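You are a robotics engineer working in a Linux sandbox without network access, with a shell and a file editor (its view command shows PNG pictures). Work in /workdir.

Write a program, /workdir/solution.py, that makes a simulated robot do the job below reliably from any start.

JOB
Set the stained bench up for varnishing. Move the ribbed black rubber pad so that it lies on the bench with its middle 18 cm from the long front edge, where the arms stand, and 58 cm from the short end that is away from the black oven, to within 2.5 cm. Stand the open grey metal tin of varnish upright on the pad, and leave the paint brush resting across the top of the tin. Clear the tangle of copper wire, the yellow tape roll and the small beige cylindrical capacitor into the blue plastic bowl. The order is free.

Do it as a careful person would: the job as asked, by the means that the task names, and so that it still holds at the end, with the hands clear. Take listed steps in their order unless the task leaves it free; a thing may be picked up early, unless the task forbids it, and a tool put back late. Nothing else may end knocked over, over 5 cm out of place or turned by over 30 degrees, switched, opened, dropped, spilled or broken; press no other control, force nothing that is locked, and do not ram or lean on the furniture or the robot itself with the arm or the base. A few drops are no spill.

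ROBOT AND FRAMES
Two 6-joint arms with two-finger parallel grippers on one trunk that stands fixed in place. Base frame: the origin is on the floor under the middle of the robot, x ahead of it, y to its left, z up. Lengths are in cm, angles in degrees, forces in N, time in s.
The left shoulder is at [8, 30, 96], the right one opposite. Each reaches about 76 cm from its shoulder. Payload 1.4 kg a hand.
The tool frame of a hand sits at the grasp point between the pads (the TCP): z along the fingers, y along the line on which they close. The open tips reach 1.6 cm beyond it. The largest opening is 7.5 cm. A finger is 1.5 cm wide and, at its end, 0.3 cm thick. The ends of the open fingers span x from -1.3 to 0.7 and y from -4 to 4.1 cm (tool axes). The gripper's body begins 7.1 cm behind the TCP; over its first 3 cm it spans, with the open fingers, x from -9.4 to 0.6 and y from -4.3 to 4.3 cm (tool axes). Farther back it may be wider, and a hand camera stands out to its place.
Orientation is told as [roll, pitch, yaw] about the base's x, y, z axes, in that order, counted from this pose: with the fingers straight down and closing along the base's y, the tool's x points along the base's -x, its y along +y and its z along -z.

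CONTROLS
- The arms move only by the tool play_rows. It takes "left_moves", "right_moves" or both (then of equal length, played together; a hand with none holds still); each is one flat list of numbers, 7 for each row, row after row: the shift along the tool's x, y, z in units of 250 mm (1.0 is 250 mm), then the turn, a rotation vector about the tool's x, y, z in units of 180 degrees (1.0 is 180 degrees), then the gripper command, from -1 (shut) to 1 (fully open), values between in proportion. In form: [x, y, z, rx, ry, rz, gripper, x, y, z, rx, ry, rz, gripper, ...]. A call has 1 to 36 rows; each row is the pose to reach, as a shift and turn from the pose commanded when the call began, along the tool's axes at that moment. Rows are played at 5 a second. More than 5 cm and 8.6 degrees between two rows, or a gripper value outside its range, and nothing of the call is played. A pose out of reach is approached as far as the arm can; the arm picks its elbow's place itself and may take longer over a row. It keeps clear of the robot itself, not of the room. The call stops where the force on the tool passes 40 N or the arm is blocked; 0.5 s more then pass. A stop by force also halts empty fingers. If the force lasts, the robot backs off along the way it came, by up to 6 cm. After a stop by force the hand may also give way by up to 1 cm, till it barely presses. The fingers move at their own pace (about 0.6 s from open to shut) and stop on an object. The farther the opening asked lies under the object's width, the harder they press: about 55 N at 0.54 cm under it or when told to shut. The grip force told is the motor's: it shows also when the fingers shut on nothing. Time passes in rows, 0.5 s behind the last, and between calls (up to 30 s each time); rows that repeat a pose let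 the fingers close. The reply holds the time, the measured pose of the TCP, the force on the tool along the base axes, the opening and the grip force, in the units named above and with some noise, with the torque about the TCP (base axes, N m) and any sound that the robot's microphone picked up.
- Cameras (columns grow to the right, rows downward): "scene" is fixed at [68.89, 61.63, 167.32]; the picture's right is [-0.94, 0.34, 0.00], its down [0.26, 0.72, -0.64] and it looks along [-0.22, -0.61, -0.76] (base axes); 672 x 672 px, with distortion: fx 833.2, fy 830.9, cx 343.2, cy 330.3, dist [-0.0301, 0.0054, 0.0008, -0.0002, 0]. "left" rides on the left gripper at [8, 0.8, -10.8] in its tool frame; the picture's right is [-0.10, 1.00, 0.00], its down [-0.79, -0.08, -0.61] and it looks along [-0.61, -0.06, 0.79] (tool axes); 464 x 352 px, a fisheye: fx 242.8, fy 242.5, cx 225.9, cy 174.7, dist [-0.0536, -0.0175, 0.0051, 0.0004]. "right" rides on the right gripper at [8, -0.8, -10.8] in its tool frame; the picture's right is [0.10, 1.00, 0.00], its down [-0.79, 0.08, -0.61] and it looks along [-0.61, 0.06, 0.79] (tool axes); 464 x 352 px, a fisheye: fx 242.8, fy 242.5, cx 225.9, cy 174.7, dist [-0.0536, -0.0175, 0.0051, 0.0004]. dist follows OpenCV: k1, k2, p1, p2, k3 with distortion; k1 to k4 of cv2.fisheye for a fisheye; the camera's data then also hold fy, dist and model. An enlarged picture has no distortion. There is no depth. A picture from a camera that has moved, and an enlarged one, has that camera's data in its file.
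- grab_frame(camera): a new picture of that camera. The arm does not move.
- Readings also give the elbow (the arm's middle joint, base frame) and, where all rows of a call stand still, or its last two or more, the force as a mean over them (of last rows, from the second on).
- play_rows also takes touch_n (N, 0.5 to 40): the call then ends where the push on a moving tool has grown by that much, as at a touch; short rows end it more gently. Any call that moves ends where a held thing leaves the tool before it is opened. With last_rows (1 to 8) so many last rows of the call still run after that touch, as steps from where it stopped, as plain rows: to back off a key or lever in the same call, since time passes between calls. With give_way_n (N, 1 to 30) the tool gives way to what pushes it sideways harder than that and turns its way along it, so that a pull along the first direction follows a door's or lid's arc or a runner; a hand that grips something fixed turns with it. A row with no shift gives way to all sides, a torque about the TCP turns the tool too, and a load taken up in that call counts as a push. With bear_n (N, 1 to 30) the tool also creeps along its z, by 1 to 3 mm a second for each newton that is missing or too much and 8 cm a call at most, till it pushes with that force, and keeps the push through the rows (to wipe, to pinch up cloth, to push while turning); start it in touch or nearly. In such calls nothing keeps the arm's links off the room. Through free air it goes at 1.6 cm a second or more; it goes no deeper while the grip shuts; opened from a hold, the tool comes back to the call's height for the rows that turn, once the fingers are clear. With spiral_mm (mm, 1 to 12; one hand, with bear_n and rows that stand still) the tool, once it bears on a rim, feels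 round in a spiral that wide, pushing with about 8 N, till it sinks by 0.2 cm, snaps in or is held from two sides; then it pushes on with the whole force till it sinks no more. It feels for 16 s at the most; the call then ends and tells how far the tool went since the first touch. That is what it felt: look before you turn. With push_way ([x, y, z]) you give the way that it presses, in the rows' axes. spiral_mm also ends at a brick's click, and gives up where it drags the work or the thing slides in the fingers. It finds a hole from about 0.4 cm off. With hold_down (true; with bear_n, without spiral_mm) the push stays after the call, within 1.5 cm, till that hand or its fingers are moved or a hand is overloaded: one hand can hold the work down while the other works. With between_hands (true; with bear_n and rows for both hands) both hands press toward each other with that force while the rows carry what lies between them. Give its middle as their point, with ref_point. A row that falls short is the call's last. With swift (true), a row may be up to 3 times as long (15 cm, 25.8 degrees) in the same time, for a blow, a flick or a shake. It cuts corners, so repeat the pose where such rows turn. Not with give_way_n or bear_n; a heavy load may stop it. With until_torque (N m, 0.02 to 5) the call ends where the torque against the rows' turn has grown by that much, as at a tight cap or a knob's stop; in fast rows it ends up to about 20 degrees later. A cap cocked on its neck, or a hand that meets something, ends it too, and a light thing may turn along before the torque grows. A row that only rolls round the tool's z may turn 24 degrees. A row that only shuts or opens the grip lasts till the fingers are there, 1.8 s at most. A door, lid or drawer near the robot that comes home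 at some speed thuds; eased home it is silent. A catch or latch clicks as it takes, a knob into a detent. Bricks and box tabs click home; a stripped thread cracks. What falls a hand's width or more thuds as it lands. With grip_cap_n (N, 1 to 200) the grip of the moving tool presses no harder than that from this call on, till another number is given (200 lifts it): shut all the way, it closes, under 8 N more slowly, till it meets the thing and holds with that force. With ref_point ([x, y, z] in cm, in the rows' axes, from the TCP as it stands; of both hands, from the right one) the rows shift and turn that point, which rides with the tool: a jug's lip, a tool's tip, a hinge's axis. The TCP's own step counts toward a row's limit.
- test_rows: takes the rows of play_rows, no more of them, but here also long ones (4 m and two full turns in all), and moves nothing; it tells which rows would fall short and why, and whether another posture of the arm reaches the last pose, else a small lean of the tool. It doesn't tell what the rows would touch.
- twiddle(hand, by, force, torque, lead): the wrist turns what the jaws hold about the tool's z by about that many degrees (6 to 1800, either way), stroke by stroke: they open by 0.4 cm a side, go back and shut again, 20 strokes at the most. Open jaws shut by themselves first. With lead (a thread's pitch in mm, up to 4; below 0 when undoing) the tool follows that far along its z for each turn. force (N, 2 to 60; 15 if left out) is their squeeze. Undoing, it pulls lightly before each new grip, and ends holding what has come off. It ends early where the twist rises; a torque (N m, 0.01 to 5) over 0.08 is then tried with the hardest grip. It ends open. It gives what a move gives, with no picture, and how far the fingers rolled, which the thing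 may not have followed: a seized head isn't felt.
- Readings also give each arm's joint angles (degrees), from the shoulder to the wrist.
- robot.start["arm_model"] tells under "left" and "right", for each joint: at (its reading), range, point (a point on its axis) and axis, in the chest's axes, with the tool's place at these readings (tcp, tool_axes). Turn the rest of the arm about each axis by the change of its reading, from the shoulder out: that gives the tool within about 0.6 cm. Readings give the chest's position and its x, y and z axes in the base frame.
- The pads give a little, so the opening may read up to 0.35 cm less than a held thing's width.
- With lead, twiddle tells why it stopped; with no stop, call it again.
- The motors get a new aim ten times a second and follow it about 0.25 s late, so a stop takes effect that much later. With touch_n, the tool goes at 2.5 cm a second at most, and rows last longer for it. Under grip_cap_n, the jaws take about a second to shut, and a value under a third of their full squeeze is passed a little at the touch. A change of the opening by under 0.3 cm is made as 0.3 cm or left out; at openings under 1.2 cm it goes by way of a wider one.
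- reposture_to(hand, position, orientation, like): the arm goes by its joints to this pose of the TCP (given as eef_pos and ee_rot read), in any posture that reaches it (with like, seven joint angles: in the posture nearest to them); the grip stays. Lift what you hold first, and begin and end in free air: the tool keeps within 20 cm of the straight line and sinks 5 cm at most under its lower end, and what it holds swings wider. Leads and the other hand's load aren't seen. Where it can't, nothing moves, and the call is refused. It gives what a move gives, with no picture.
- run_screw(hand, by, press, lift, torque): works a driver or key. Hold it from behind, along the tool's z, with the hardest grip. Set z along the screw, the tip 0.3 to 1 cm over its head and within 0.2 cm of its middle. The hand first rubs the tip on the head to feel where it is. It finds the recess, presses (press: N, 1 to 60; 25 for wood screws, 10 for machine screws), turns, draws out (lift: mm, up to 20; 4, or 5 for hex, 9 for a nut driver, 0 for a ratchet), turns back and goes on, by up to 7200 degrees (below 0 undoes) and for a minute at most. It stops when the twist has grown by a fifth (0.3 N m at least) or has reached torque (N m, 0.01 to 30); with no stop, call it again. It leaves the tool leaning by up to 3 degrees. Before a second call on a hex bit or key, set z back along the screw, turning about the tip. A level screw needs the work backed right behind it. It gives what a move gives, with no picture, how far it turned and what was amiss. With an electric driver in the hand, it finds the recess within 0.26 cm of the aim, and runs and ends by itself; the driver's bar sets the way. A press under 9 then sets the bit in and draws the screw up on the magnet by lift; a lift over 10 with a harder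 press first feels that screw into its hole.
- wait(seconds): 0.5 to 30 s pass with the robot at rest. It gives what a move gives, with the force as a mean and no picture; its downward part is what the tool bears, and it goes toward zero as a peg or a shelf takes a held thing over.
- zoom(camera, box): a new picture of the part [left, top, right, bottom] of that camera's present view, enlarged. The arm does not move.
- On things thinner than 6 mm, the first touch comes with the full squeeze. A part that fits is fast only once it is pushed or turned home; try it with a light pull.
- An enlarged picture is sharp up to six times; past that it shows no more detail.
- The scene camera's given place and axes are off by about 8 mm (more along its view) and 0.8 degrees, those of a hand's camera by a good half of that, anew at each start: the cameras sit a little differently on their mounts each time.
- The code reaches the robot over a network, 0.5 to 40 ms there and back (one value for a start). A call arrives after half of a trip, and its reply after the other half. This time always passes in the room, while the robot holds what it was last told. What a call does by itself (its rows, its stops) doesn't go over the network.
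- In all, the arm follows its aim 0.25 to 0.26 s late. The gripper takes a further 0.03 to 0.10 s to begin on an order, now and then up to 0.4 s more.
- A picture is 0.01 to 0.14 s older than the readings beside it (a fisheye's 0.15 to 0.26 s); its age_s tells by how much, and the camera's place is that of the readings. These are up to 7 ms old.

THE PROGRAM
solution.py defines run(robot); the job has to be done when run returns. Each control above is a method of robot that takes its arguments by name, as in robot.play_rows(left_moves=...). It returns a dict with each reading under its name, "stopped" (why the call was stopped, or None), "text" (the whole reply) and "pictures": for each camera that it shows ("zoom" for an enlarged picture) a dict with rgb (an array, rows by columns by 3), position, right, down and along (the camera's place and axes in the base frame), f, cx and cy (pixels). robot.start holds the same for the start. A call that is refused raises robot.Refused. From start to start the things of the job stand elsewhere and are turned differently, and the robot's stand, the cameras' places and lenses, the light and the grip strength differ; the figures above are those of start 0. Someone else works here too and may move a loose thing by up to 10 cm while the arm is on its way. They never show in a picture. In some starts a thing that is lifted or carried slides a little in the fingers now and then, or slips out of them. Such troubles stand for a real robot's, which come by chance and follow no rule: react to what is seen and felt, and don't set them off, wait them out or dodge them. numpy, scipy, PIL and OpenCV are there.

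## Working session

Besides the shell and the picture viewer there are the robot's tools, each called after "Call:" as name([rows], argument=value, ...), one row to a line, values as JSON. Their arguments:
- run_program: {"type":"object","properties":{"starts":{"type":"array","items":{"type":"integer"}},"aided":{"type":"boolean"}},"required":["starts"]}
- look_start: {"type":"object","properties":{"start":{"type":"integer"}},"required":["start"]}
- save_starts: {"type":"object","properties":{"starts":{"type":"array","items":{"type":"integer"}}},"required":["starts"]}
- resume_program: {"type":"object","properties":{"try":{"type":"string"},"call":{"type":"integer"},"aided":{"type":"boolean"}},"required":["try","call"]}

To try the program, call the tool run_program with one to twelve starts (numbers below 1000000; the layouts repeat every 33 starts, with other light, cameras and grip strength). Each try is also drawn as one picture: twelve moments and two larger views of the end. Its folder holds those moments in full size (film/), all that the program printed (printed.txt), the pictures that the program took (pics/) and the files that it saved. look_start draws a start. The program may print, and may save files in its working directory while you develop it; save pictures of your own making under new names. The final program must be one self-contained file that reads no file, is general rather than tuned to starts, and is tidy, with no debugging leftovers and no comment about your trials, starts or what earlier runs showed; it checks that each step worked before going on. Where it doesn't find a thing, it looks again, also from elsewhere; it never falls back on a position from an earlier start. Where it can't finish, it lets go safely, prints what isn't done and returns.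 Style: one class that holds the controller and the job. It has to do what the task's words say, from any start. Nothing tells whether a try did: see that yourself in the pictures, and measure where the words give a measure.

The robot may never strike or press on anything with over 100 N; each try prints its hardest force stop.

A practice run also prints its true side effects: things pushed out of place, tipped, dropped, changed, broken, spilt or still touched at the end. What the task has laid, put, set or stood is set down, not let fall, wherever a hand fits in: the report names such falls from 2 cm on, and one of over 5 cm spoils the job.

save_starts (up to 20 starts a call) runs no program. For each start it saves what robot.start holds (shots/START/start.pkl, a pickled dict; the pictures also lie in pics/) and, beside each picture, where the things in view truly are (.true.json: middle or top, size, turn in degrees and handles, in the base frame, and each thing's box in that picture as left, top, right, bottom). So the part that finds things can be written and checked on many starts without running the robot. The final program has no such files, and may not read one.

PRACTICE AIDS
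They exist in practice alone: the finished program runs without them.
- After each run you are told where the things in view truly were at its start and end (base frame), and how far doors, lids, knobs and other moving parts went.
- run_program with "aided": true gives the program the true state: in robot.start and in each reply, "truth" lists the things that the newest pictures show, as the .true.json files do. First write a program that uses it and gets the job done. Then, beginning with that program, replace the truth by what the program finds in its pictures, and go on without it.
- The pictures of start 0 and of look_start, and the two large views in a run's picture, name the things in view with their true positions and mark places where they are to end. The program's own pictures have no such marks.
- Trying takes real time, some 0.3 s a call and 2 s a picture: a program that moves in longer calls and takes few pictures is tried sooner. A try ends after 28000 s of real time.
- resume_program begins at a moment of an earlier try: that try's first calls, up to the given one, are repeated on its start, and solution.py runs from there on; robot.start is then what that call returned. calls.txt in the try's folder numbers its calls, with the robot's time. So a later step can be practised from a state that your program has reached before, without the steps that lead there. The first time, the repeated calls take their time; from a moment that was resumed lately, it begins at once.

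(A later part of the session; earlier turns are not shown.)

```bash
cd /workdir && wc -l src/*.py && ls runs | tail -8 && sed -n 1,200p runs/024_start32/out.txt | cut -c1-220 | head -150
```

```text
   653 src/a_head.py
   577 src/b_job.py
   544 src/c_work.py
  1774 total
023_start2
023_start3
023_start30
023_start32
024_start11
024_start17
024_start30
024_start32
#3 bench False -1 front 0.1 end -31.9 ang 0.3 oven 96.7
#3 bench False -1 front 0.1 end -31.9 ang 0.4 oven 95.8
#13 search bowl 0.26 bowl [51.8   5.01 90.  ] 0.3s
#13 search tape 0.36 tape [36.86 26.11 90.  ] 0.7s
#13 search tin 0.20 tin [68.03 37.96 90.  ] 0.4s
#13 search pad 0.29 pad [70.67 11.19 90.  ] 0.5s
#13 search brush 0.21 brush [37.88 38.18 90.  ] 1.2s
#13 search wad 0.95 wad [34.29  2.67 90.  ] 0.6s
#13 search capacitor 0.21 capacitor [33.02 20.86 90.  ] 1.7s
#16 look left cam [ 42.  39. 121.] 133/136  err [-1.21  0.06  2.12] [-1.14 -3.97  2.5 ]
#16 bench False -1 front -0.0 end -2.1 ang 0.3 oven 96.2
#19 look left cam [ 37.  56. 125.] 43/43  err [-1.37 -0.11  1.79] [-0.62 -4.61  1.5 ]
#19 bench True -1 front -0.0 end -2.0 ang 0.3 oven 96.5
#22 look left cam [ 37.  49. 127.] 45/46  err [-1.58 -0.12  1.9 ] [-0.78 -4.88  1.73]
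#22 bench True -1 front -0.0 end -2.0 ang 0.3 oven 96.5
#25 look left cam [ 42.  34. 121.] 125/125  err [-1.09 -0.07  2.19] [-1.56 -3.87  2.27]
#25 bench True -1 front -0.0 end -2.0 ang 0.3 oven 96.5
#30 look right cam [ 44.  -4. 121.] 56/61  err [-0.07 -2.08 -1.22] [-4.    0.7   0.76]
#30 bench True -1 front -0.0 end -2.0 ang 0.3 oven 96.5
#33 look right cam [ 46.   1. 119.] 77/78  err [ 0.01 -2.13 -1.37] [-4.24  0.66  0.74]
#33 bench True -1 front -0.0 end -2.0 ang 0.3 oven 96.5
#33 bench True -1 front 0.7 end -2.0 ang -0.2 oven 96.5
#33 search brush 0.10 brush [38.48 38.8  90.  ] 9.2s
#33 search capacitor 0.15 capacitor [33.61 21.78 90.  ] 11.9s
goal err [ 0.65 -2.1   0.  ] length 94.5
   bowl [ 0.16 -0.25  0.  ] 
   tape [ 0.41 -0.51  0.  ] 
   tin [ 0.02 -0.84  0.  ] 
   pad [-0.13 -0.33  0.  ] 180
   brush [-0.22 -0.8   0.  ] 360
   wad [ 0.38 -0.5   0.  ] 159
   capacitor [ 0.51 -0.42  0.  ] 
#33 PLAN tape bowl () 3.5 left at [-0.18 -0.1   1.95] lean 16 q [ -8.  12. 107.  52. -10. -35.] spare 10.9 2.0s
#33 PLAN wad bowl () 4.1 right at [0.3  0.   1.62] lean 20 q [ 64.  29.  84.  59.  19. -99.] spare 5.6 4.3s
#33 PLAN capacitor bowl () 2.7 left at [-0.23 -0.13  4.11] lean 19 q [-20.   4. 111.  56. -14. -47.] spare 9.6 3.2s
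#33 PLAN pad bench ()  0.0s
#37 look right cam [ 37.   4. 112.] 72/73  err [ 1.02 -1.34 -1.03] [-4.42  0.01  0.6 ]
#37 track wad 0.27 0.61 terr [ 0.46 -0.24  0.  ]
     settle [-0.06 -0.09 -0.61] -> [-0.04 -0.   -0.23] 0.2 deg 1 trim [-0.05 -0.08 -0.25] F [-0.1, 1.0, 1.2] w 5.0
#41 look right cam [ 37.   4. 108.] 82/82  err [ 0.88 -1.24 -0.95] [-4.45 -0.18  0.87]
#41 track wad 0.05 0.77 terr [ 0.5  -0.21  0.  ]
     settle [ 0.06  0.05 -0.27] -> [ 0.05  0.12 -0.03] 0.3 deg 1 trim [ 0.   -0.04 -0.49] F [-3.8, -7.9, -2.4] w 5.0
     settle [-0.03 -0.07 -0.29] -> [-0.03  0.05  0.08] 0.3 deg 1 trim [-0.02 -0.1  -0.75] F [-1.0, 1.2, 1.1] w 5.0
     settle [0.04 0.17 1.06] -> [ 0.02 -0.02 -0.16] 0.3 deg 2 trim [-0.08  0.16  0.75] F [1.0, -0.1, -1.5] w 2.07
#49 place 3.9 [53.61  7.52 92.29] lean 41 tilt 61 low 91.0 room 0.8
#54 look right cam [ 41.  -4. 106.] 31/31  err [ 0.78 -0.51 -1.2 ] [-4.1   1.5   0.04]
#55 track bowl 0.01 0.16 terr [ 0.17 -0.26  0.  ]
     settle [ 0.1  -0.11  0.6 ] -> [-0.17 -0.07  0.  ] 0.4 deg 2 trim [ 0.1  -0.12  0.77] F [-2.6, -0.9, -3.8] w 2.07
     settle [ 0.03  0.11 -1.71] -> [-0.14 -0.01  0.04] 0.2 deg 2 trim [ 0.13  0.04 -0.46] F [-3.0, -1.5, -1.0] w 2.07
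     settle [-0.07 -0.   -0.4 ] -> [-0.06 -0.01  0.06] 0.2 deg 1 trim [ 0.06  0.04 -0.82] F [1.0, 1.2, 1.2] w 2.07
#65 PLAN tape bowl () 4.1 left at [-0.07  0.41  1.93] lean 17 q [  9.  15. 109.  60.  15. -89.] spare 8.4 4.1s
#65 PLAN capacitor bowl () 2.7 left at [-0.23 -0.13  4.11] lean 19 q [-20.   4. 111.  56. -14. -47.] spare 9.6 3.3s
#65 PLAN pad bench ()  0.0s
#70 look left cam [ 38.  23. 112.] 128/129  err [0.57 0.26 0.98] [-1.73 -4.05  2.95]
#70 track tape 0.02 0.38 terr [ 0.43 -0.5   0.  ]
     settle [-0.11 -0.02 -0.14] -> [-0.11 -0.02 -0.14] 0.5 deg 0 trim [0.  0.  0.3] F [2.4, 0.4, 0.9] w 6.8
#73 look left cam [ 37.  23. 108.] 132/133  err [0.61 0.1  0.95] [-1.77 -4.13  2.69]
#73 track tape 0.02 0.38 terr [ 0.41 -0.49  0.  ]
     settle [-0.    0.03 -0.28] -> [-0.   -0.02 -0.13] 0.1 deg 1 trim [-0.    0.03  0.05] F [3.9, 0.5, 1.2] w 6.8
     settle [-0.11 -0.18 -0.35] -> [-0.07 -0.03 -0.13] 0.5 deg 2 trim [-0.17 -0.16 -0.4 ] F [-0.5, 1.5, 2.6] w 6.8
     settle [0.29 0.16 0.91] -> [ 0.05  0.08 -0.03] 0.3 deg 1 trim [ 0.1  -0.01  0.42] F [-1.4, -0.7, -2.2] w 3.65
#81 place 3.4 [53.23  4.11 94.37] lean 41 tilt 58 low 92.2 room 1.7
     by things [-1.63 -0.66  0.32]
#86 look left cam [ 39.  17. 109.] 0/0 NOT REGISTERED err [-1.02 -0.56  1.27] [-1.77 -4.13  2.69]
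#87 track bowl 0.01 0.21 terr [ 0.16 -0.24  0.  ]
     settle [ 0.28  0.08 -0.41] -> [ 0.07 -0.01  0.13] 0.2 deg 1 trim [ 0.25  0.07 -0.58] F [-10.3, 2.6, -4.0] w 3.65
     settle [-0.18 -0.2  -0.1 ] -> [-0.18 -0.2  -0.1 ] 0.6 deg 0 trim [ 0.25  0.07 -0.58] F [0.8, 0.3, 0.8] w 3.65
     settle [-0.22 -0.25 -0.15] -> [-0.03 -0.03  0.22] 0.4 deg 1 trim [ 0.05 -0.15 -0.72] F [-4.0, 2.0, -0.7] w 3.65
#94 PLAN capacitor bowl () 3.4 left at [-0.24  0.21  4.11] lean 22 q [-13.   0. 115.  49.  10.  28.] spare 11.6 7.2s
#94 PLAN pad bench ()  0.0s
#98 look left cam [ 25.  31. 108.] 56/59  err [ 0.09 -0.85  0.85] [-3.93 -3.38  1.79]
#98 track capacitor 0.02 0.05 terr [ 0.49 -0.44  0.  ]
     settle [-0.04 -0.   -0.35] -> [-0.04 -0.   -0.35] 0.5 deg 0 trim [0.  0.  0.3] F [3.0, -0.1, 0.6] w 5.64
#101 look left cam [ 25.  31. 105.] 53/53  err [ 0.15 -0.79  0.82] [-4.03 -3.35  1.98]
#101 track capacitor 0.11 0.02 terr [ 0.57 -0.52  0.  ]
     settle [ 0.1  -0.02 -0.33] -> [-0.08  0.02 -0.07] 0.3 deg 2 trim [ 0.06  0.02 -0.18] F [-1.2, 0.5, 1.0] w 5.64
     settle [-0.12  0.02 -0.11] -> [0.01 0.03 0.02] 0.2 deg 1 trim [-0.05  0.03 -0.28] F [1.6, 0.6, 2.3] w 5.64
     settle [ 0.2  -0.04  0.76] -> [ 0.11 -0.    0.12] 0.4 deg 1 trim [ 0.13 -0.01  0.4 ] F [-1.8, 1.1, -3.4] w 2.68
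#109 place 3.7 [51.54  7.86 95.97] lean 36 tilt 15 low 92.9 room 1.8
#114 look left cam [ 37.  17. 112.] 21/21  err [-0.55 -0.74  0.82] [-4.48 -2.26  0.96]
#115 track bowl 0.03 0.18 terr [ 0.15 -0.22  0.  ]
     settle [ 0.29 -0.04 -0.51] -> [0.09 0.07 0.29] 0.5 deg 1 trim [ 0.26 -0.03 -0.43] F [1.6, -1.4, 1.1] w 2.68
     settle [-0.02  0.05 -0.13] -> [-0.02  0.05 -0.13] 0.3 deg 0 trim [ 0.26 -0.03 -0.43] F [-0.3, -0.5, 2.2] w 2.68
     settle [-0.01  0.1  -0.12] -> [-0.01  0.1  -0.12] 0.3 deg 0 trim [ 0.26 -0.03 -0.43] F [-0.3, -0.7, 0.7] w 2.68
#121 PLAN pad bench ()  0.0s
#121 PLAN pad bench ('brush',)  0.0s
#121 PLAN pad bench ('tin',)  0.0s
#121 PLAN pad bench ()  0.0s
#121 PLAN pad bench ()  0.0s
#121 PLAN pad bench ()  0.0s
#121 STROKE ('pad',) 5.4 (array([-2.41,  0.68]), 'lean 49 spare 2.9')
#125 look left cam [ 57.   8. 106.] 30/33  err [-1.04  0.46  1.6 ] [-3.3  -2.86  0.4 ]
#125 track pad 0.12 0.26 terr [-0.14 -0.26  0.  ]
     settle [ 0.08 -0.24 -1.23] -> [-0.11 -0.    0.17] 0.2 deg 2 trim [ 0.08 -0.29 -0.51] F [10.3, -2.2, 1.7] w 4.26
#133 look left cam [ 54.   8. 103.] 18/19  err [-0.86  0.37  1.63] [-3.28 -2.77  0.49]
#133 track pad 2.52 0.16 terr [-0.15 -0.24  0.  ]
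#133 STROKE ('pad',) 3.7 (array([-1.9 ,  0.61]), 'lean 43 spare 2.8')
#137 look left cam [ 55.   8. 106.] 36/36  err [-0.88  0.4   1.56] [-3.35 -2.89  0.66]
#137 track pad 0.04 0.28 terr [-0.18 -0.23  0.  ]
     settle [-0.06 -0.06 -1.21] -> [ 0.01 -0.08 -0.13] 0.2 deg 1 trim [-0.05 -0.05 -0.79] F [-0.9, -0.3, 0.7] w 4.26
#144 look left cam [ 52.   8. 104.] 31/31  err [-0.65  0.17  1.64] [-3.5  -2.81  0.79]
#144 track pad 0.34 0.11 terr [-0.03 -0.35  0.  ]
#144 STROKE ('pad',) 3.3 (array([-1.88,  0.67]), 'lean 40 spare 2.6')
#148 look left cam [ 55.   8. 106.] 36/36  err [-0.75  0.38  1.53] [-3.43 -2.8   0.85]
#148 track pad 0.29 0.26 terr [-0.2 -0.3  0. ]
     settle [ 0.01 -0.17 -1.27] -> [0.04 0.01 0.24] 0.4 deg 1 trim [ 0.01 -0.16 -0.84] F [-0.2, 0.0, 0.8] w 4.26
#155 look left cam [ 51.   8. 105.] 41/41  err [-0.59  0.17  1.56] [-3.44 -2.84  0.89]
#155 track pad 0.25 0.08 terr [-0.09 -0.34  0.  ]
#155 STROKE ('pad',) 3.4 (array([-1.41,  0.51]), 'lean 40 spare 3.2')
#159 look left cam [ 54.   8. 106.] 34/34  err [-0.72  0.31  1.59] [-3.43 -2.83  0.75]
#159 track pad 0.11 0.27 terr [-0.15 -0.31  0.  ]
     settle [-0.04 -0.14 -1.4 ] -> [ 0.02 -0.02  0.03] 0.3 deg 1 trim [-0.03 -0.12 -0.96] F [-1.0, 0.8, 2.4] w 4.26
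#166 look left cam [ 50.   8. 105.] 31/33  err [-0.56  0.12  1.61] [-3.45 -2.74  1.  ]
#166 track pad 0.95 0.00 terr [-0.12 -0.48  0.  ]
#166 STROKE ('pad',) 3.3 (array([-1.38,  0.58]), 'lean 40 spare 3.7')
#170 look left cam [ 54.   8. 106.] 37/38  err [-0.74  0.24  1.56] [-3.35 -2.88  0.83]
#170 track pad 0.43 0.28 terr [-0.18 -0.31  0.  ]
     settle [-0.03 -0.06 -1.15] -> [-0.05 -0.08 -0.15] 0.3 deg 1 trim [-0.03 -0.06 -0.74] F [2.8, -0.4, 3.7] w 4.26
#177 look left cam [ 50.   9. 104.] 38/38  err [-0.53  0.11  1.58] [-3.38 -2.83  0.99]
#177 track pad None -0.10 terr [-0.04 -0.33  0.  ]
#177 STROKE ('pad',) 3.3 (array([-1.41,  0.52]), 'lean 40 spare 4.8')
#181 look left cam [ 52.   8. 106.] 34/35  err [-0.71  0.17  1.59] [-3.41 -2.87  0.81]
#181 track pad 0.18 0.10 terr [ 0.06 -0.33  0.  ]
     settle [ 0.03 -0.12 -1.2 ] -> [-0.01 -0.08 -0.13] 0.2 deg 1 trim [ 0.03 -0.11 -0.78] F [-5.7, 2.3, 1.3] w 4.26
#188 look left cam [ 49.   9. 104.] 38/39  err [-0.56  0.05  1.6 ] [-3.35 -2.79  0.92]
#188 track pad None -0.21 terr [ 0.   -0.25  0.  ]
#188 STROKE ('pad',) 3.4 (array([-0.93,  0.36]), 'lean 40 spare 5.2')
#192 look left cam [ 52.   8. 106.] 32/34  err [-0.66  0.28  1.61] [-3.41 -2.82  0.92]
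#192 track pad 0.24 0.05 terr [-0.16 -0.31  0.  ]
     settle [ 0.02 -0.14 -1.27] -> [0.01 0.01 0.08] 0.3 deg 1 trim [ 0.02 -0.13 -0.84] F [-3.5, 1.3, 0.7] w 4.26
#199 look left cam [ 48.   9. 104.] 42/44  err [-0.52  0.03  1.6 ] [-3.39 -2.68  0.94]
#199 track pad None -0.27 terr [-0.32 -0.24  0.  ]
#199 STROKE ('pad',) 3.5 (array([ 0.46, -0.18]), 'lean 40 spare 4.9')
#203 look left cam [ 52.   8. 106.] 31/32  err [-0.69  0.18  1.59] [-3.41 -2.84  0.81]
#203 track pad None -0.08 terr [-0.32 -0.24  0.  ]
#203 Setback: the pad is not where it was
#206 INSPECT
#216 search pad 0.30 pad [62.06 13.6  90.  ] 0.4s
#216 search brush 0.16 brush [38.5 38.8 90. ] 1.4s
#219 look left cam [ 48.   7. 118.] 34/38  err [-0.12  0.29  1.27] [-3.07 -2.31  2.  ]
#219 in bowl {'tape', 'wad', 'capacitor'}
#222 look left cam [ 47.  22. 116.] 137/143  err [-0.06  0.37  1.26] [-2.29 -3.25  1.98]
#222 search pad 0.24 pad [62.07 13.61 90.  ] 0.8s
#225 look left cam [ 38.  43. 116.] 47/51  err [-0.16  0.49  1.18] [-1.54 -4.88  1.45]
#225 search pad 0.24 pad [62.07 13.61 90.  ] 1.3s
#228 look left cam [ 38.  24. 114.] 100/101  err [-0.05 -0.26  1.23] [-2.67 -4.54  1.37]
#228 search pad 0.24 pad [62.07 13.6  90.  ] 1.7s
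#231 look left cam [ 40.  22. 123.] 75/76  err [-0.11  0.78  1.18] [-2.23 -2.91  1.95]
#231 search pad 0.23 pad [62.06 13.6  90.  ] 2.1s
#231 search brush 0.15 brush [38.5 38.8 90. ] 6.8s
```

```bash
cd /workdir && cat src/c_work.py
```

```text
    def track(self, name, views):
        """Finds a known thing again in new views, at its place or plainly near it. Tells how far it has moved; None
        if the views leave that in doubt."""
        shape, pose = self.things[name]
        views = [self.among(view, name) for view in views]
        (found, margin), new_shape = self.fit(name, shape, pose, views, 0.6), shape
        if margin < 0.1:
            rival, rival_shape, there = self.search(name, views, pose[:3, 3], 13)
            moved = rival_shape != shape or norm((there - pose)[:3, 3]) > 2
            if rival - PLAIN * moved > margin:
                margin, new_shape, found = rival - (PLAIN + FAINT) * moved, rival_shape, there
        if margin < -FAINT:
            return None
        turns = SHAPES[new_shape]["turns"] * DEG
        if turns:
            found = found @ spin(2, turns * np.round((heading(pose) - heading(found)) / turns))
        if name == "wad" and norm(between(pose, found)[:3]) < 1.5:
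            found = shift(found[:3, 3]) @ spin(2, heading(pose))  # only enlarged scene views show its turn
        self.things[name] = new_shape, found
        step = between(pose, found)
        return norm(step[:3]) + norm(step[3:]) * SHAPES[shape]["size"] + 10 * (new_shape != shape)

    def unchanged(self, views, name, place):
        """Whether the named thing (if any) and the others round a place are still where they were thought to be."""
        moved = self.track(name, views) if name else 0
        if moved is None:
            self.refuted.append((name, self.things[name][1][:3, 3]))
            raise RuntimeError(f"the {name} is not where it was")
        for other, (shape, pose) in list(self.things.items()):
            if other != name and norm((pose[:3, 3] - place)[:2]) < 24 + SHAPES[shape]["size"]:
                distance = self.track(other, views)
                if distance is None or distance < 2:
                    self.things[other] = shape, pose
                else:
                    moved = max(moved, distance)
        return moved < 2

    def fit_held(self, view):
        """Finds how the held thing sits in the hand. Tells how far it has slid, or None if it is not seen there."""
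        side, name, shape, inside = self.held
        view = dict(self.among(view, name), pose=self.mount[side])
        fits = [refine(shape, spin(1, turn * DEG) @ inside, [view], [0.5, 0.15, 0.5, 1.5 * DEG, 4 * DEG, 1.5 * DEG],
                       self.rng, 0.003, np.zeros(3)) + (turn,) for turn in (0, -9, 9)]
        pose, rating, _ = max(fits, key=lambda fit: fit[1] - 0.004 * abs(fit[2]))
        if rating < SHAPES[shape]["sure"] - 0.05:
            return None
        slid = norm(apply(pose, skin(shape)) - apply(inside, skin(shape))).max()
        if slid < SLIDE[name]:
            return 0
        self.held = side, name, shape, pose
        return slid

    # -------------------------------------------------------------------------------------------------------- planning

    def strain(self, side, poses, back, steep):
        """How awkward it is for the arm to come to each tool pose from that far back: infinite if out of reach."""
        spare = np.minimum(self.joints(side, poses)[1], self.joints(side, backed(poses, back, steep))[1] + 0.2)
        lean = np.arccos(np.clip(-poses[..., 2, 2], -1, 1))
        return np.where(spare > 0.6, 2 * np.exp(-np.abs(spare) / 1.5) + ((lean - 15 * DEG) / (35 * DEG)) ** 2, np.inf)

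    def effort(self, side, poses, costs, opening, back, steep, **more):
        """The given costs of tool poses, plus the strain and the risk of touching something on the way in."""
        costs = costs + self.strain(side, poses, back, steep)
        best = np.argsort(costs)[:min(2000, np.isfinite(costs).sum())]
        risk = np.full(len(poses), np.inf)
        if len(best):
            room = np.min([self.clearance(side, backed(poses[best], back * part, steep), opening, **more)
                           for part in ((0, 0.25, 0.55, 1) if back > 4 else (0, 1))], axis=0)
            risk[best] = 5 * np.exp(-np.maximum(room, 0) / 0.9) + BLOCKED * (room < 0.35) * (1.05 - 0.1 * room)
        return costs + risk

    def grip_costs(self, name, side, without=()):
        """The cost of each way to take a thing with that hand."""
        shape, pose = self.things[name]
        local, _, openings, _, costs = grips(shape)
        costs = costs + self.shunned(name, side, pose @ local)
        for opening in np.unique(openings):
            same = openings == opening
            costs[same] = self.effort(side, pose @ local[same], costs[same], opening, HOVER, 1,
                                      close=("bench", name, self.carrier(name)), without=without)
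        return np.where(costs < BLOCKED, costs, np.inf)

    def best_place(self, side, name, shape, inside, width, site, without=()):
        """The cheapest of a site's places for a thing that sits like that in the hand: its cost and the thing's pose."""
        choices, best = site["choices"], (np.inf, None)
        tools = site["places"](choices, shape, inside)[0] @ inverse(inside)
        choices = choices[np.isfinite(self.strain(side, tools, site["back"], site["steep"]))][:site.get("sample")]
        for scatter in site.get("scatters", [0]) if len(choices) else []:
            places, costs = site["places"](choices, shape, inside)
            costs = self.effort(side, places @ inverse(inside), costs, min(OPEN, width + 1.6), site["back"], site["steep"],
                                load=apply(inside, skin(shape)), close=("bench", site["on"]), without=(name, *without))
            if costs.min() < min(best[0], BLOCKED):
                best = costs.min(), places[np.argmin(costs)]
            choices = choices[np.argsort(costs)[:15]]
            mates = self.rng.integers(len(choices), size=(3, 200))
            offspring = choices[mates[0]] + 0.6 * (choices[mates[1]] - choices[mates[2]])
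            choices = np.vstack([choices, offspring + 0.6 * scatter * self.rng.normal(size=offspring.shape)])
        return best

    def plan(self, name, site, without=()):
        """The best way to take a thing to a site: its cost (infinite if there is none), hand, grip and end pose."""
        shape, pose = self.things[name]
        local, holding, _, widths, _ = grips(shape)
        plans = [(np.inf, None, None, None)]
        for side in SIDES:
            costs = self.grip_costs(name, side, without) + self.detour(side, pose @ local)
            hopes, usable = costs.copy(), np.argsort(costs)[:min(1200, np.isfinite(costs).sum())]
            if site["on"] != "bowl" and len(usable) and len(site["choices"]):
                places, extra = site["places"](site["choices"], shape, None)
                some = self.rng.permutation(np.argsort(extra)[:1500])[:100]
                strain = self.strain(side, places[some] @ holding[usable, None], site["back"], site["steep"])
                hopes[:] = np.inf
                hopes[usable] = costs[usable] + (strain + extra[some]).min(1)
            for _ in range(3 if site["on"] == "bowl" else 10):
                index = np.argmin(hopes)
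                if not hopes[index] + (3 if site["on"] == "bowl" else 0.5) < min(plan[0] for plan in plans):
                    break
                cost, place = self.best_place(side, name, shape, inverse(holding[index]), widths[index], site, without)
                plans.append((costs[index] + cost, side, index, place))
                steps = between(holding[index], holding)
                hopes[norm(steps[:, :3]) + 5 * norm(steps[:, 3:]) < 1.4] = np.inf
        return min(plans, key=lambda plan: plan[0])

    def detour(self, side, poses):
        """A cost that favours a hand that is out over the bench already, turned as it is."""
        return 0 if side in self.parked else 0.3 * norm(between(self.hand(side), poses)[:, 3:]) - 0.6

    def shunned(self, name, side, poses):
        """An extra cost for grips like those that have failed on that thing."""
        steps = [between(pose, poses) for other, hand, pose in self.failed if (other, hand) == (name, side)]
        return sum(1.5 * np.exp(-norm(step[:, :3]) / 6 - norm(step[:, 3:]) / 0.5) for step in steps)

    def carrier(self, name):
        """What a thing rests on."""
        height = self.things[name][1][2, 3] - TOP
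        return "bench" if height < 0.7 else "pad" if height < 4 else "tin"

    def load_on(self, name):
        """The things that rest on a thing."""
        return [other for other in self.things if other != name and self.carrier(other) == name]

    # A site has choices, which "places" turns into poses of the thing with their costs. It tells what the thing rests
    # on there, and from how far back and how steeply the hand comes.

    def level_site(self, name, on, middle):
        """Upright, with the thing's point of balance on the point that middle() gives."""
        start = heading(self.things[name][1])

        def places(choices, shape, inside):
            poses = shift(middle()) @ spin(2, start + choices[:, 0]) @ inverse(balance(name))
            return poses, np.abs(choices[:, 0]) * (1.0 if name == "pad" else 0.3)

        return dict(choices=grid(np.arange(-180, 180, 5) * DEG), places=places, on=on, back=3.0, steep=12)

    def free_site(self, name, start, away_from, towards):
        """A free spot of the bench, away from some points and near another."""
        points = self.bench_points(3)
        points = points[self.on_top(points, 7) & (norm(points - self.goal()) < 30)]
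        gap = np.min([norm((points - point)[:, :2]) for point in away_from], axis=0) - SHAPES[THINGS[name][0]]["size"]

        def places(choices, shape, inside):
            index, turn = choices[:, 0].astype(int), choices[:, 1]
            costs = 0.06 * norm(points[index] - towards) + 3 * np.exp((6 - gap[index]) / 3) + 0.4 * np.abs(turn)
            return shift(points[index]) @ spin(2, start + turn), costs

        choices = grid(np.flatnonzero(gap > 6), np.arange(-180, 180, 15) * DEG)
        return dict(choices=choices, places=places, on="bench", back=2.5, steep=12)

    def bowl_site(self):
        """Low in the bowl, just above its floor or what lies there already."""

        def places(choices, shape, inside):
            turn, lean, roll, x, y, rise = choices.T
            poses = spin(2, turn) @ spin(1, np.pi - lean) @ spin(2, roll) @ inside
            poses = shift(x, y, 0) @ shift(-apply(poses, skin(shape)).mean(1)) @ poses
            points = apply(poses, skin(shape))
            floor = np.interp(norm(points[..., :2]), *np.transpose(BOWL_INSIDE))
            for top in self.cleared.values():
                floor = np.maximum(floor, np.interp(norm(points[..., :2] - top[:2]), [2, 3], [top[2], 0]))
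            lift = (floor - points[..., 2]).max(1) + 0.55 + np.abs(rise)
            lowest = points[..., 2].min(1) + lift
            costs = 0.8 * lowest + np.abs(rise) + 10 * np.maximum(lowest - 4.2, 0) + 0.2 * np.abs(np.hypot(x, y) - 1.8)
            return shift(self.things["bowl"][1][:3, 3]) @ shift(0, 0, lift) @ poses, costs

        units = np.array([DEG, DEG, DEG, 1, 1, 1])
        choices = self.rng.uniform([-110, -10, -120, -4, -4, 0], [110, 70, 120, 4, 4, 5], (40000, 6)) * units
        choices[::2, 2] *= 0.25
        scatters = np.outer(np.r_[0.8 ** np.arange(10), 0], np.array([12, 6, 12, 1, 1, 0.7]) * units)
        return dict(choices=choices, sample=600, scatters=scatters, places=places, on="bowl", back=11.0, steep=1)

    def site_for(self, name):
        if name in SCRAP:
            return self.bowl_site()
        if name == "pad":
            return self.level_site(name, "bench", self.goal)
        on, height = SUPPORT[name], PAD_HEIGHT if name == "tin" else TIN_HEIGHT
        return self.level_site(name, on, lambda: self.things[on][1][:3, 3] + height * UP)

    # -------------------------------------------------------------------------------------------------------- handling

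    def back_away(self, side, distance):
        """Draws a hand back from where it is by as much of that distance as it can reach."""
        poses = np.array([backed(self.hand(side), part * distance, steep)
                          for part in (1, 0.75, 0.5, 0.25) for steep in (1, 0.3)])
        poses = poses[self.joints(side, poses)[1] > 0.1]
        if len(poses):
            self.move(side, poses[0], pace=1.2)

    def take(self, name, side, index):
        """Grips a thing and lifts it a little. False if something has moved, so that a new plan is needed."""
        shape = self.things[name][0]
        grip, holding, opening, width, _ = (column[index] for column in grips(shape))

        def target(back):
            return backed(self.things[name][1] @ grip, back)

        self.failed.append((name, side, target(0)))
        self.travel(side, target(HOVER))
        self.set_fingers(side, opening)
        if not self.unchanged([self.hand_look(side)], name, target(0)[:3, 3]):
            self.failed.pop()
            return False
        self.move(side, target(NEAR), 0.4)
        moved = self.track(name, [self.hand_look(side)])
        if moved is not None and moved > 2:
            self.failed.pop()
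            return False
        if moved is None and not self.unchanged([self.scene_look(around(target(0)[:3, 3], 14))], name, target(0)[:3, 3]):
            return False
        self.move(side, target(NEAR - 1), 0.2)
        self.move(side, target(0), 0.15, rounds=5)
        if norm(between(self.hand(side), target(0))[:3] * [1, 1, 0.6 if name == "wad" else 0.8]) > 0.7:
            raise RuntimeError(f"the fingers did not come down round the {name}")
        openings = np.r_[np.arange(opening, max(width - 0.8, 1.2), -0.7)[1:], 0, 0, 0]
        self.play(side, np.tile(self.command[side], (len(openings), 1, 1)), openings, grip_cap_n=SQUEEZE.get(name, 200))
        if abs(self.width(side) - width + 0.1) > (1.3 if name == "wad" else 0.9):
            self.set_fingers(side, opening, 3)
            raise RuntimeError(f"the fingers did not get the {name}")
        miss = (inverse(self.hand(side)) @ self.things.pop(name)[1] @ grip)[:3, 3]
        self.held = side, name, shape, shift(miss * [1, 0, 1]) @ inverse(holding)
        self.move(side, backed(self.hand(side), 2.5, 6), 0.5, pace=0.6)
        self.check_hold(self.hand_look(side) if name not in SCRAP else None)
        return True

    def check_hold(self, view=None):
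        """Makes sure that the thing is still in the hand, and tells how far it has slid there."""
        side, name = self.held[:2]
        slid = self.fit_held(view) if view else 0
        if (slid is None) if name == "tin" else self.width(side) < 0.7:
            self.held = None
            raise RuntimeError(f"the {name} is not in the hand")
        return slid or 0

    def put(self, site):
        """Carries the held thing to a site, sets it down there and draws the hand back."""
        side, name, shape, _ = self.held
< truncated lines 258-281 >
...    self.move(side, backed(tool, 1.2, 12), 0.2)
            self.move(side, shift(0, 0, -0.35) @ tool, 0.2, pace=0.4, rounds=3)
        self.check_hold()
        if (self.hand(side) - tool)[2, 3] > (2.5 if on == "bowl" else 0.9):
            self.move(side, backed(tool, site["back"], site["steep"]))
            raise RuntimeError(f"the {name} does not come down")
        self.let_go(on)

    def let_go(self, on):
        side, name, shape, inside = self.held
        pose = self.hand(side) @ inside
        self.held = None
        self.failed = [entry for entry in self.failed if entry[0] != name]
        if on == "bowl":
            points = apply(pose, skin(shape)) - self.things["bowl"][1][:3, 3]
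            self.cleared[name] = np.r_[points.mean(0)[:2], min(points[:, 2].max() - 0.6, np.ptp(points[:, 2]) + 1.5)]
        else:
            self.things[name] = shape, self.resting(name, (shift(pose[:3, 3]) @ spin(2, heading(pose)))[None])[0]
        self.set_fingers(side, min(OPEN, self.width(side) + (2.6 if name == "tin" else 1.6)), 3)
        self.back_away(side, 11 if on == "bowl" else HOVER)
        if on != "bowl" and self.track(name, [self.hand_look(side)]) is None:
            raise RuntimeError(f"the {name} is not where it was set down")

    def best_stroke(self, name, without=()):
        """The best way to stroke a flat thing towards an arm. The hand lies on its side, where it reaches farthest,
        and the lower fingertip does the work. Gives the cost (infinite if there is no way), the hand, the tool's pose
        on the thing and the stroke's direction."""
        (shape, pose), plans = self.things[name], [(np.inf, None, None, None)]
        middle, slide = (pose @ balance(name))[:3, 3], 3 if name == "pad" else STROKE + 1
        near, aside, turn, lean, roll = grid(np.r_[-1.5:4:0.5, 4:6.1:0.25], [0, -1.2, 1.2], range(-30, 31, 10),
                                             range(40, 77, 3), [-90, 90]).T
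        from_tip = spin(2, roll * DEG) @ shift(0, np.sign(roll) * (STROKE_OPENING / 2 + 0.3), -1.6)
        for side, bend in itertools.product(SIDES, (0, -20, 20)):
            away = middle - arm_base(side)
            axes = shift(middle + FLAT[shape] * UP) @ spin(2, np.arctan2(away[1], away[0]) + bend * DEG)
            pull, spots = -axes[:3, 0], axes @ shift(-near, aside, 0) @ spin(2, turn * DEG)
            touch, pressed = (spots @ spin(1, np.pi - angle * DEG) @ from_tip for angle in (lean, lean + 4))
            trail = spots[:, None, :3, 3] + np.arange(-0.75, 5, 0.25)[:, None] * pull - 0.6 * UP
            under, spare = distance_to(shape, pose, trail) < -0.1, self.joints(side, touch)[1]
            usable = under[:, 0] & (under.sum(1) > 3) & (spare > 0.6)
            drawn = apply(pose, skin(shape)) + slide * pull
            gaps = [distance_to(*thing, drawn).min() for other, thing in self.things.items()
                    if other not in (name, *without)]
            if usable.any() and min(gaps, default=1) > 0.3 and self.on_top(middle[None] + slide * pull, 5).all():
                costs = 0.03 * (abs(bend) + np.abs(turn)) + 0.4 * np.abs(aside) + 12 * np.exp(-under.sum(1) / 10)
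                costs += np.interp(spare, [0.6, 1.0, 2.0], [7, 3, 0])
                costs += self.shunned(name, side, touch) + self.detour(side, touch)
                for poses in (pressed, shift(STROKE * pull - 0.8 * UP) @ touch):
                    costs[usable] += self.effort(side, poses[usable], 0, STROKE_OPENING, 3, 3, close=("bench", name),
                                                 without=without)
                best = np.argmin(np.where(usable, costs, np.inf))
                plans += [(costs[best], side, touch[best], pull)] if costs[best] < BLOCKED / 2 else []
        return min(plans, key=lambda plan: plan[0])

    def draw_nearer(self, name):
        """Brings a flat thing within reach of a grip. The fingertip slides on it, so this takes several quick strokes."""
        cost = np.inf
        for _ in range(14):
            _, side, touch, pull = self.best_stroke(name)
            if side is None:
                self.clear_for_stroke(name)
                break
            shape, pose = self.things[name]
            self.travel(side, backed(touch, 3, 3))
            self.set_fingers(side, STROKE_OPENING)
            if not self.unchanged([self.hand_look(side)], name, pose[:3, 3]):
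                break
            touch, pose = shift(self.things[name][1][:3, 3] - pose[:3, 3]) @ touch, self.things[name][1]
            if self.joints(side, touch)[1] < 0.5:
                continue
            self.move(side, shift(0.6 * UP) @ touch, 0.25, rounds=4)
            self.move(side, shift(DRAW_PRESS * (0.3 * pull - UP)) @ touch)
            self.play(side, shift(np.outer([0.5, 1], STROKE * pull)) @ self.command[side], np.full(2, STROKE_OPENING))
            self.move(side, shift(STROKE * pull + 4 * UP) @ touch, pace=2)
            self.things[name] = shape, shift((1 if name == "pad" else STROKE) * pull) @ pose
            if self.track(name, [self.hand_look(side)]) is not None:
                if (self.things[name][1] - pose)[:3, 3] @ pull < 0.3:
                    self.failed.append((name, side, touch))
                else:
                    self.setbacks[name] = max(0, self.setbacks[name] - 0.3)
            before, cost = cost, self.grip_costs(name, side, set(self.things) - {name, "bowl"}).min()
            if self.things[name][0] != shape or cost < 3.5 or before <= cost < np.inf:
                break

    def clear_for_stroke(self, name):
        """Sets aside what is most in the way of an arm that stretches out to a thing."""
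        others = set(self.things) - {name, "bowl"}
        _, side, touch, _ = self.best_stroke(name, others)
        line = np.linspace(arm_base(side or "left"), self.things[name][1][:3, 3], 16)
        gaps = {other: distance_to(*self.things[other], line).min() for other in others if not self.load_on(other)}
        if side is None or not gaps or not self.set_aside(min(gaps, key=gaps.get), *line):
            raise RuntimeError(f"the {name} is out of reach")

    def carry_out(self, name, site, plan):
        if self.take(name, *plan[1:3]):
            self.put(site)

    def shift_to(self, name, sites):
        """Takes a thing to the first of the sites for which there is a plan; False if there is none."""
        for site in sites:
            plan = self.plan(name, site)
            if np.isfinite(plan[0]):
                self.carry_out(name, site, plan)
                return True
        return False

    def set_aside(self, name, *points):
        """Takes a thing away from the points and the pad's goal: scrap into the bowl, if that can be done."""
        pose = self.things[name][1]
        sites = [self.bowl_site()] if name in SCRAP and "bowl" in self.things else []
        return self.shift_to(name, sites + [self.free_site(name, heading(pose), [self.goal(), *points], pose[:3, 3])])

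    def make_way(self, name):
        """For a thing that no hand can take to its place: moves what hinders it, or else the thing itself a part of
        the way, to where the other hand or another grip can go on."""
        (shape, pose), site = self.things[name], self.site_for(name)
        end = self.things["bowl"][1][:3, 3] if name in SCRAP else self.goal()
        others = [other for other in self.things if other not in (name, "bowl", site["on"], self.carrier(name))]
        for other in sorted(others, key=lambda other: (other not in SCRAP, other == "tin")):
            there = self.things[other][1][:3, 3]
            near = min(norm(there - pose[:3, 3]), norm(there - end)) < 30 and not self.load_on(other)
            if near and np.isfinite(self.plan(name, site, (other,))[0]) and self.set_aside(other, pose[:3, 3]):
                return
        for towards in (end, (end + self.goal()) / 2, self.patch([10], [GOAL_ALONG])[0]):
            stopover = self.free_site(name, heading(pose), [pose[:3, 3]], towards)
            plan = self.plan(name, stopover)
            if np.isfinite(plan[0]):
                self.things[name] = shape, plan[3]
                onward = self.plan(name, site)[0]
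                self.things[name] = shape, pose
                if np.isfinite(onward):
                    self.carry_out(name, stopover, plan)
                    return
        if shape not in FLAT or self.carrier(name) != "bench":
            raise RuntimeError(f"no hand can take the {name} to its place")
        self.draw_nearer(name)

    # --------------------------------------------------------------------------------------------------------- the work

    def undone(self):
        """The things that are not yet where they belong, in the order of the work."""
        names = [name for name in SCRAP if name not in self.cleared]
        at = {name: (pose @ balance(name))[:3, 3] for name, (_, pose) in self.things.items()}
        loaded = "tin" in self.load_on("pad")
        done = "pad" in at and norm(at["pad"] - self.goal()) < (1.8 if loaded else 1.0)
        names += [] if done else ["pad"]
        done = done and loaded and norm((at["tin"] - at["pad"])[:2]) < 1.6
        names += [] if done else ["tin"]
        done = done and "brush" in self.load_on("tin") and norm((at["brush"] - at["tin"])[:2]) < 2.5
        return names + ([] if done else ["brush"])

    def due(self):
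        """The things whose turn it may be: the scrap and the pad come first, then the tin, then the brush."""
        names = self.undone()
        names = [name for name in names if name in SCRAP] + [name for name in names if name not in SCRAP][:1]
        names = [name for name in names if self.setbacks[name] < PATIENCE]
        return [name for name in names if name in (*SCRAP, "pad")] or names

    def advance(self):
        """Does the next piece of the work, the easiest first."""
        names = [name for name in self.due() if name in self.things and SUPPORT[name] in (*self.things, "bench")]
        self.current = (names or self.due())[0]
        if not names:
            raise RuntimeError(f"the {self.current} or its place is not in sight")
        sites = {name: self.site_for(name) for name in names if not self.load_on(name)}
        plans = {name: self.plan(name, site) for name, site in sites.items()}
        costs = {name: self.grip_costs(name, side)[index] + LATER.get(name, 0) + self.setbacks[name]
                 for name, (cost, side, index, _) in plans.items() if np.isfinite(cost)}
        if costs:
            name = self.current = min(costs, key=costs.get)
            self.carry_out(name, sites[name], plans[name])
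            return
        name = self.current = min(names, key=self.setbacks.get)
        self.setbacks[name] += 0.5
        if not self.load_on(name):
            self.make_way(name)
            return
        while self.load_on(name):
            name = self.load_on(name)[0]
        if not self.set_aside(name, self.things[self.current][1][:3, 3]):
            raise RuntimeError(f"the {name} cannot be taken off")

    def look_in_bowl(self):
        """The names of the scrap that a hand sees in the bowl."""
        bowl, seen = self.things["bowl"][1], set()
        for side in sorted(SIDES, key=lambda side: norm(arm_base(side) - bowl[:3, 3])):
            if not seen >= set(SCRAP) - set(self.things):
                view = self.look_at(side, apply(bowl, grid([-4, 4], [-4, 4], [2])), 26, 0.98)
                seen.update(scrap_in_bowl(view, bowl) if view else [])
        return seen

    def inspect(self):
        """With the arms out of the way, finds all things again; a hand looks for those that the scene camera misses."""
        for side in SIDES:
            self.park(side)
        views = [self.scene_look(self.bench_points(4), 3)]
        self.find_all(views)
        if "bowl" in self.things and set(SCRAP) - set(self.things) - self.confirmed:
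            self.confirmed |= self.look_in_bowl() - set(self.things)
            self.cleared.update({name: 2.5 * UP for name in self.confirmed - set(self.cleared)})
            for name in set(self.cleared) - self.confirmed:
                found = self.search(name, [self.among(views[0])])
                if self.credit(name, *found) > (0.4 if name == "wad" else 0.05):
                    self.things[name] = found[1:]
                    del self.cleared[name]
        for length in self.rng.permutation(np.arange(self.length - 15, 10, -20)):
            sure = {name for name, (_, pose) in self.things.items() if not self.doubted(name, pose)}
            if set(THINGS) - sure - set(self.cleared):
                points = self.patch([5, 17, 29, 41], [length - 12, length, length + 12])
                view = self.look_at(min(SIDES, key=lambda side: norm(arm_base(side) - points.mean(0))), points)
                views += [view] if view else []
                self.find_all(views)
        self.make_map(views[0])

    def free_hands(self):
        """Sets down what a hand still holds, opens the hands and folds the arms away."""
        if self.held:
            side, name, shape, inside = self.held
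            pose = self.hand(side) @ inside
            self.attempt(lambda: self.put(self.free_site(name, heading(pose), [self.goal()], pose[:3, 3])))
        if self.held:
            drop = apply(self.hand(side) @ self.held[3], skin(shape))[:, 2].min() - TOP + 0.5
            commands = shift(0, 0, -np.linspace(0, drop, 31)[1:]) @ self.command[side]
            with contextlib.suppress(RuntimeError):
                self.play(side, commands, np.zeros(len(commands)), touch_n=8)
            self.held = None
        for side in set(SIDES) - self.parked:
            if self.opening[side] == 0:
                self.set_fingers(side, min(OPEN, self.width(side) + 2), 3)
            self.back_away(side, 8)
            self.set_fingers(side, OPEN)
            self.park(side)

    def attempt(self, step):
        """Runs a step and tells whether it went through."""
        try:
            step()
            return True
        except Exception as trouble:
            print("Setback:", trouble)
            return False

    def work(self):
        checked = False
        if any(self.attempt(self.survey) for _ in range(3)):
            for _ in range(STEP_LIMIT):
                if self.due():
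                    checked = False
                    if not self.attempt(self.advance):
                        self.setbacks[self.current] += 1
                        checked = self.attempt(self.free_hands) and self.attempt(self.inspect)
                elif checked:
                    break
                else:
                    checked = self.attempt(self.inspect)
        any(self.attempt(self.free_hands) for _ in range(3))
        for name in self.undone():
            print(f"Not done: the {name} is not in its place.")
        if not self.undone():
            print("The bench is set up for varnishing.")


def run(robot):
    BenchJob(robot).work()
```

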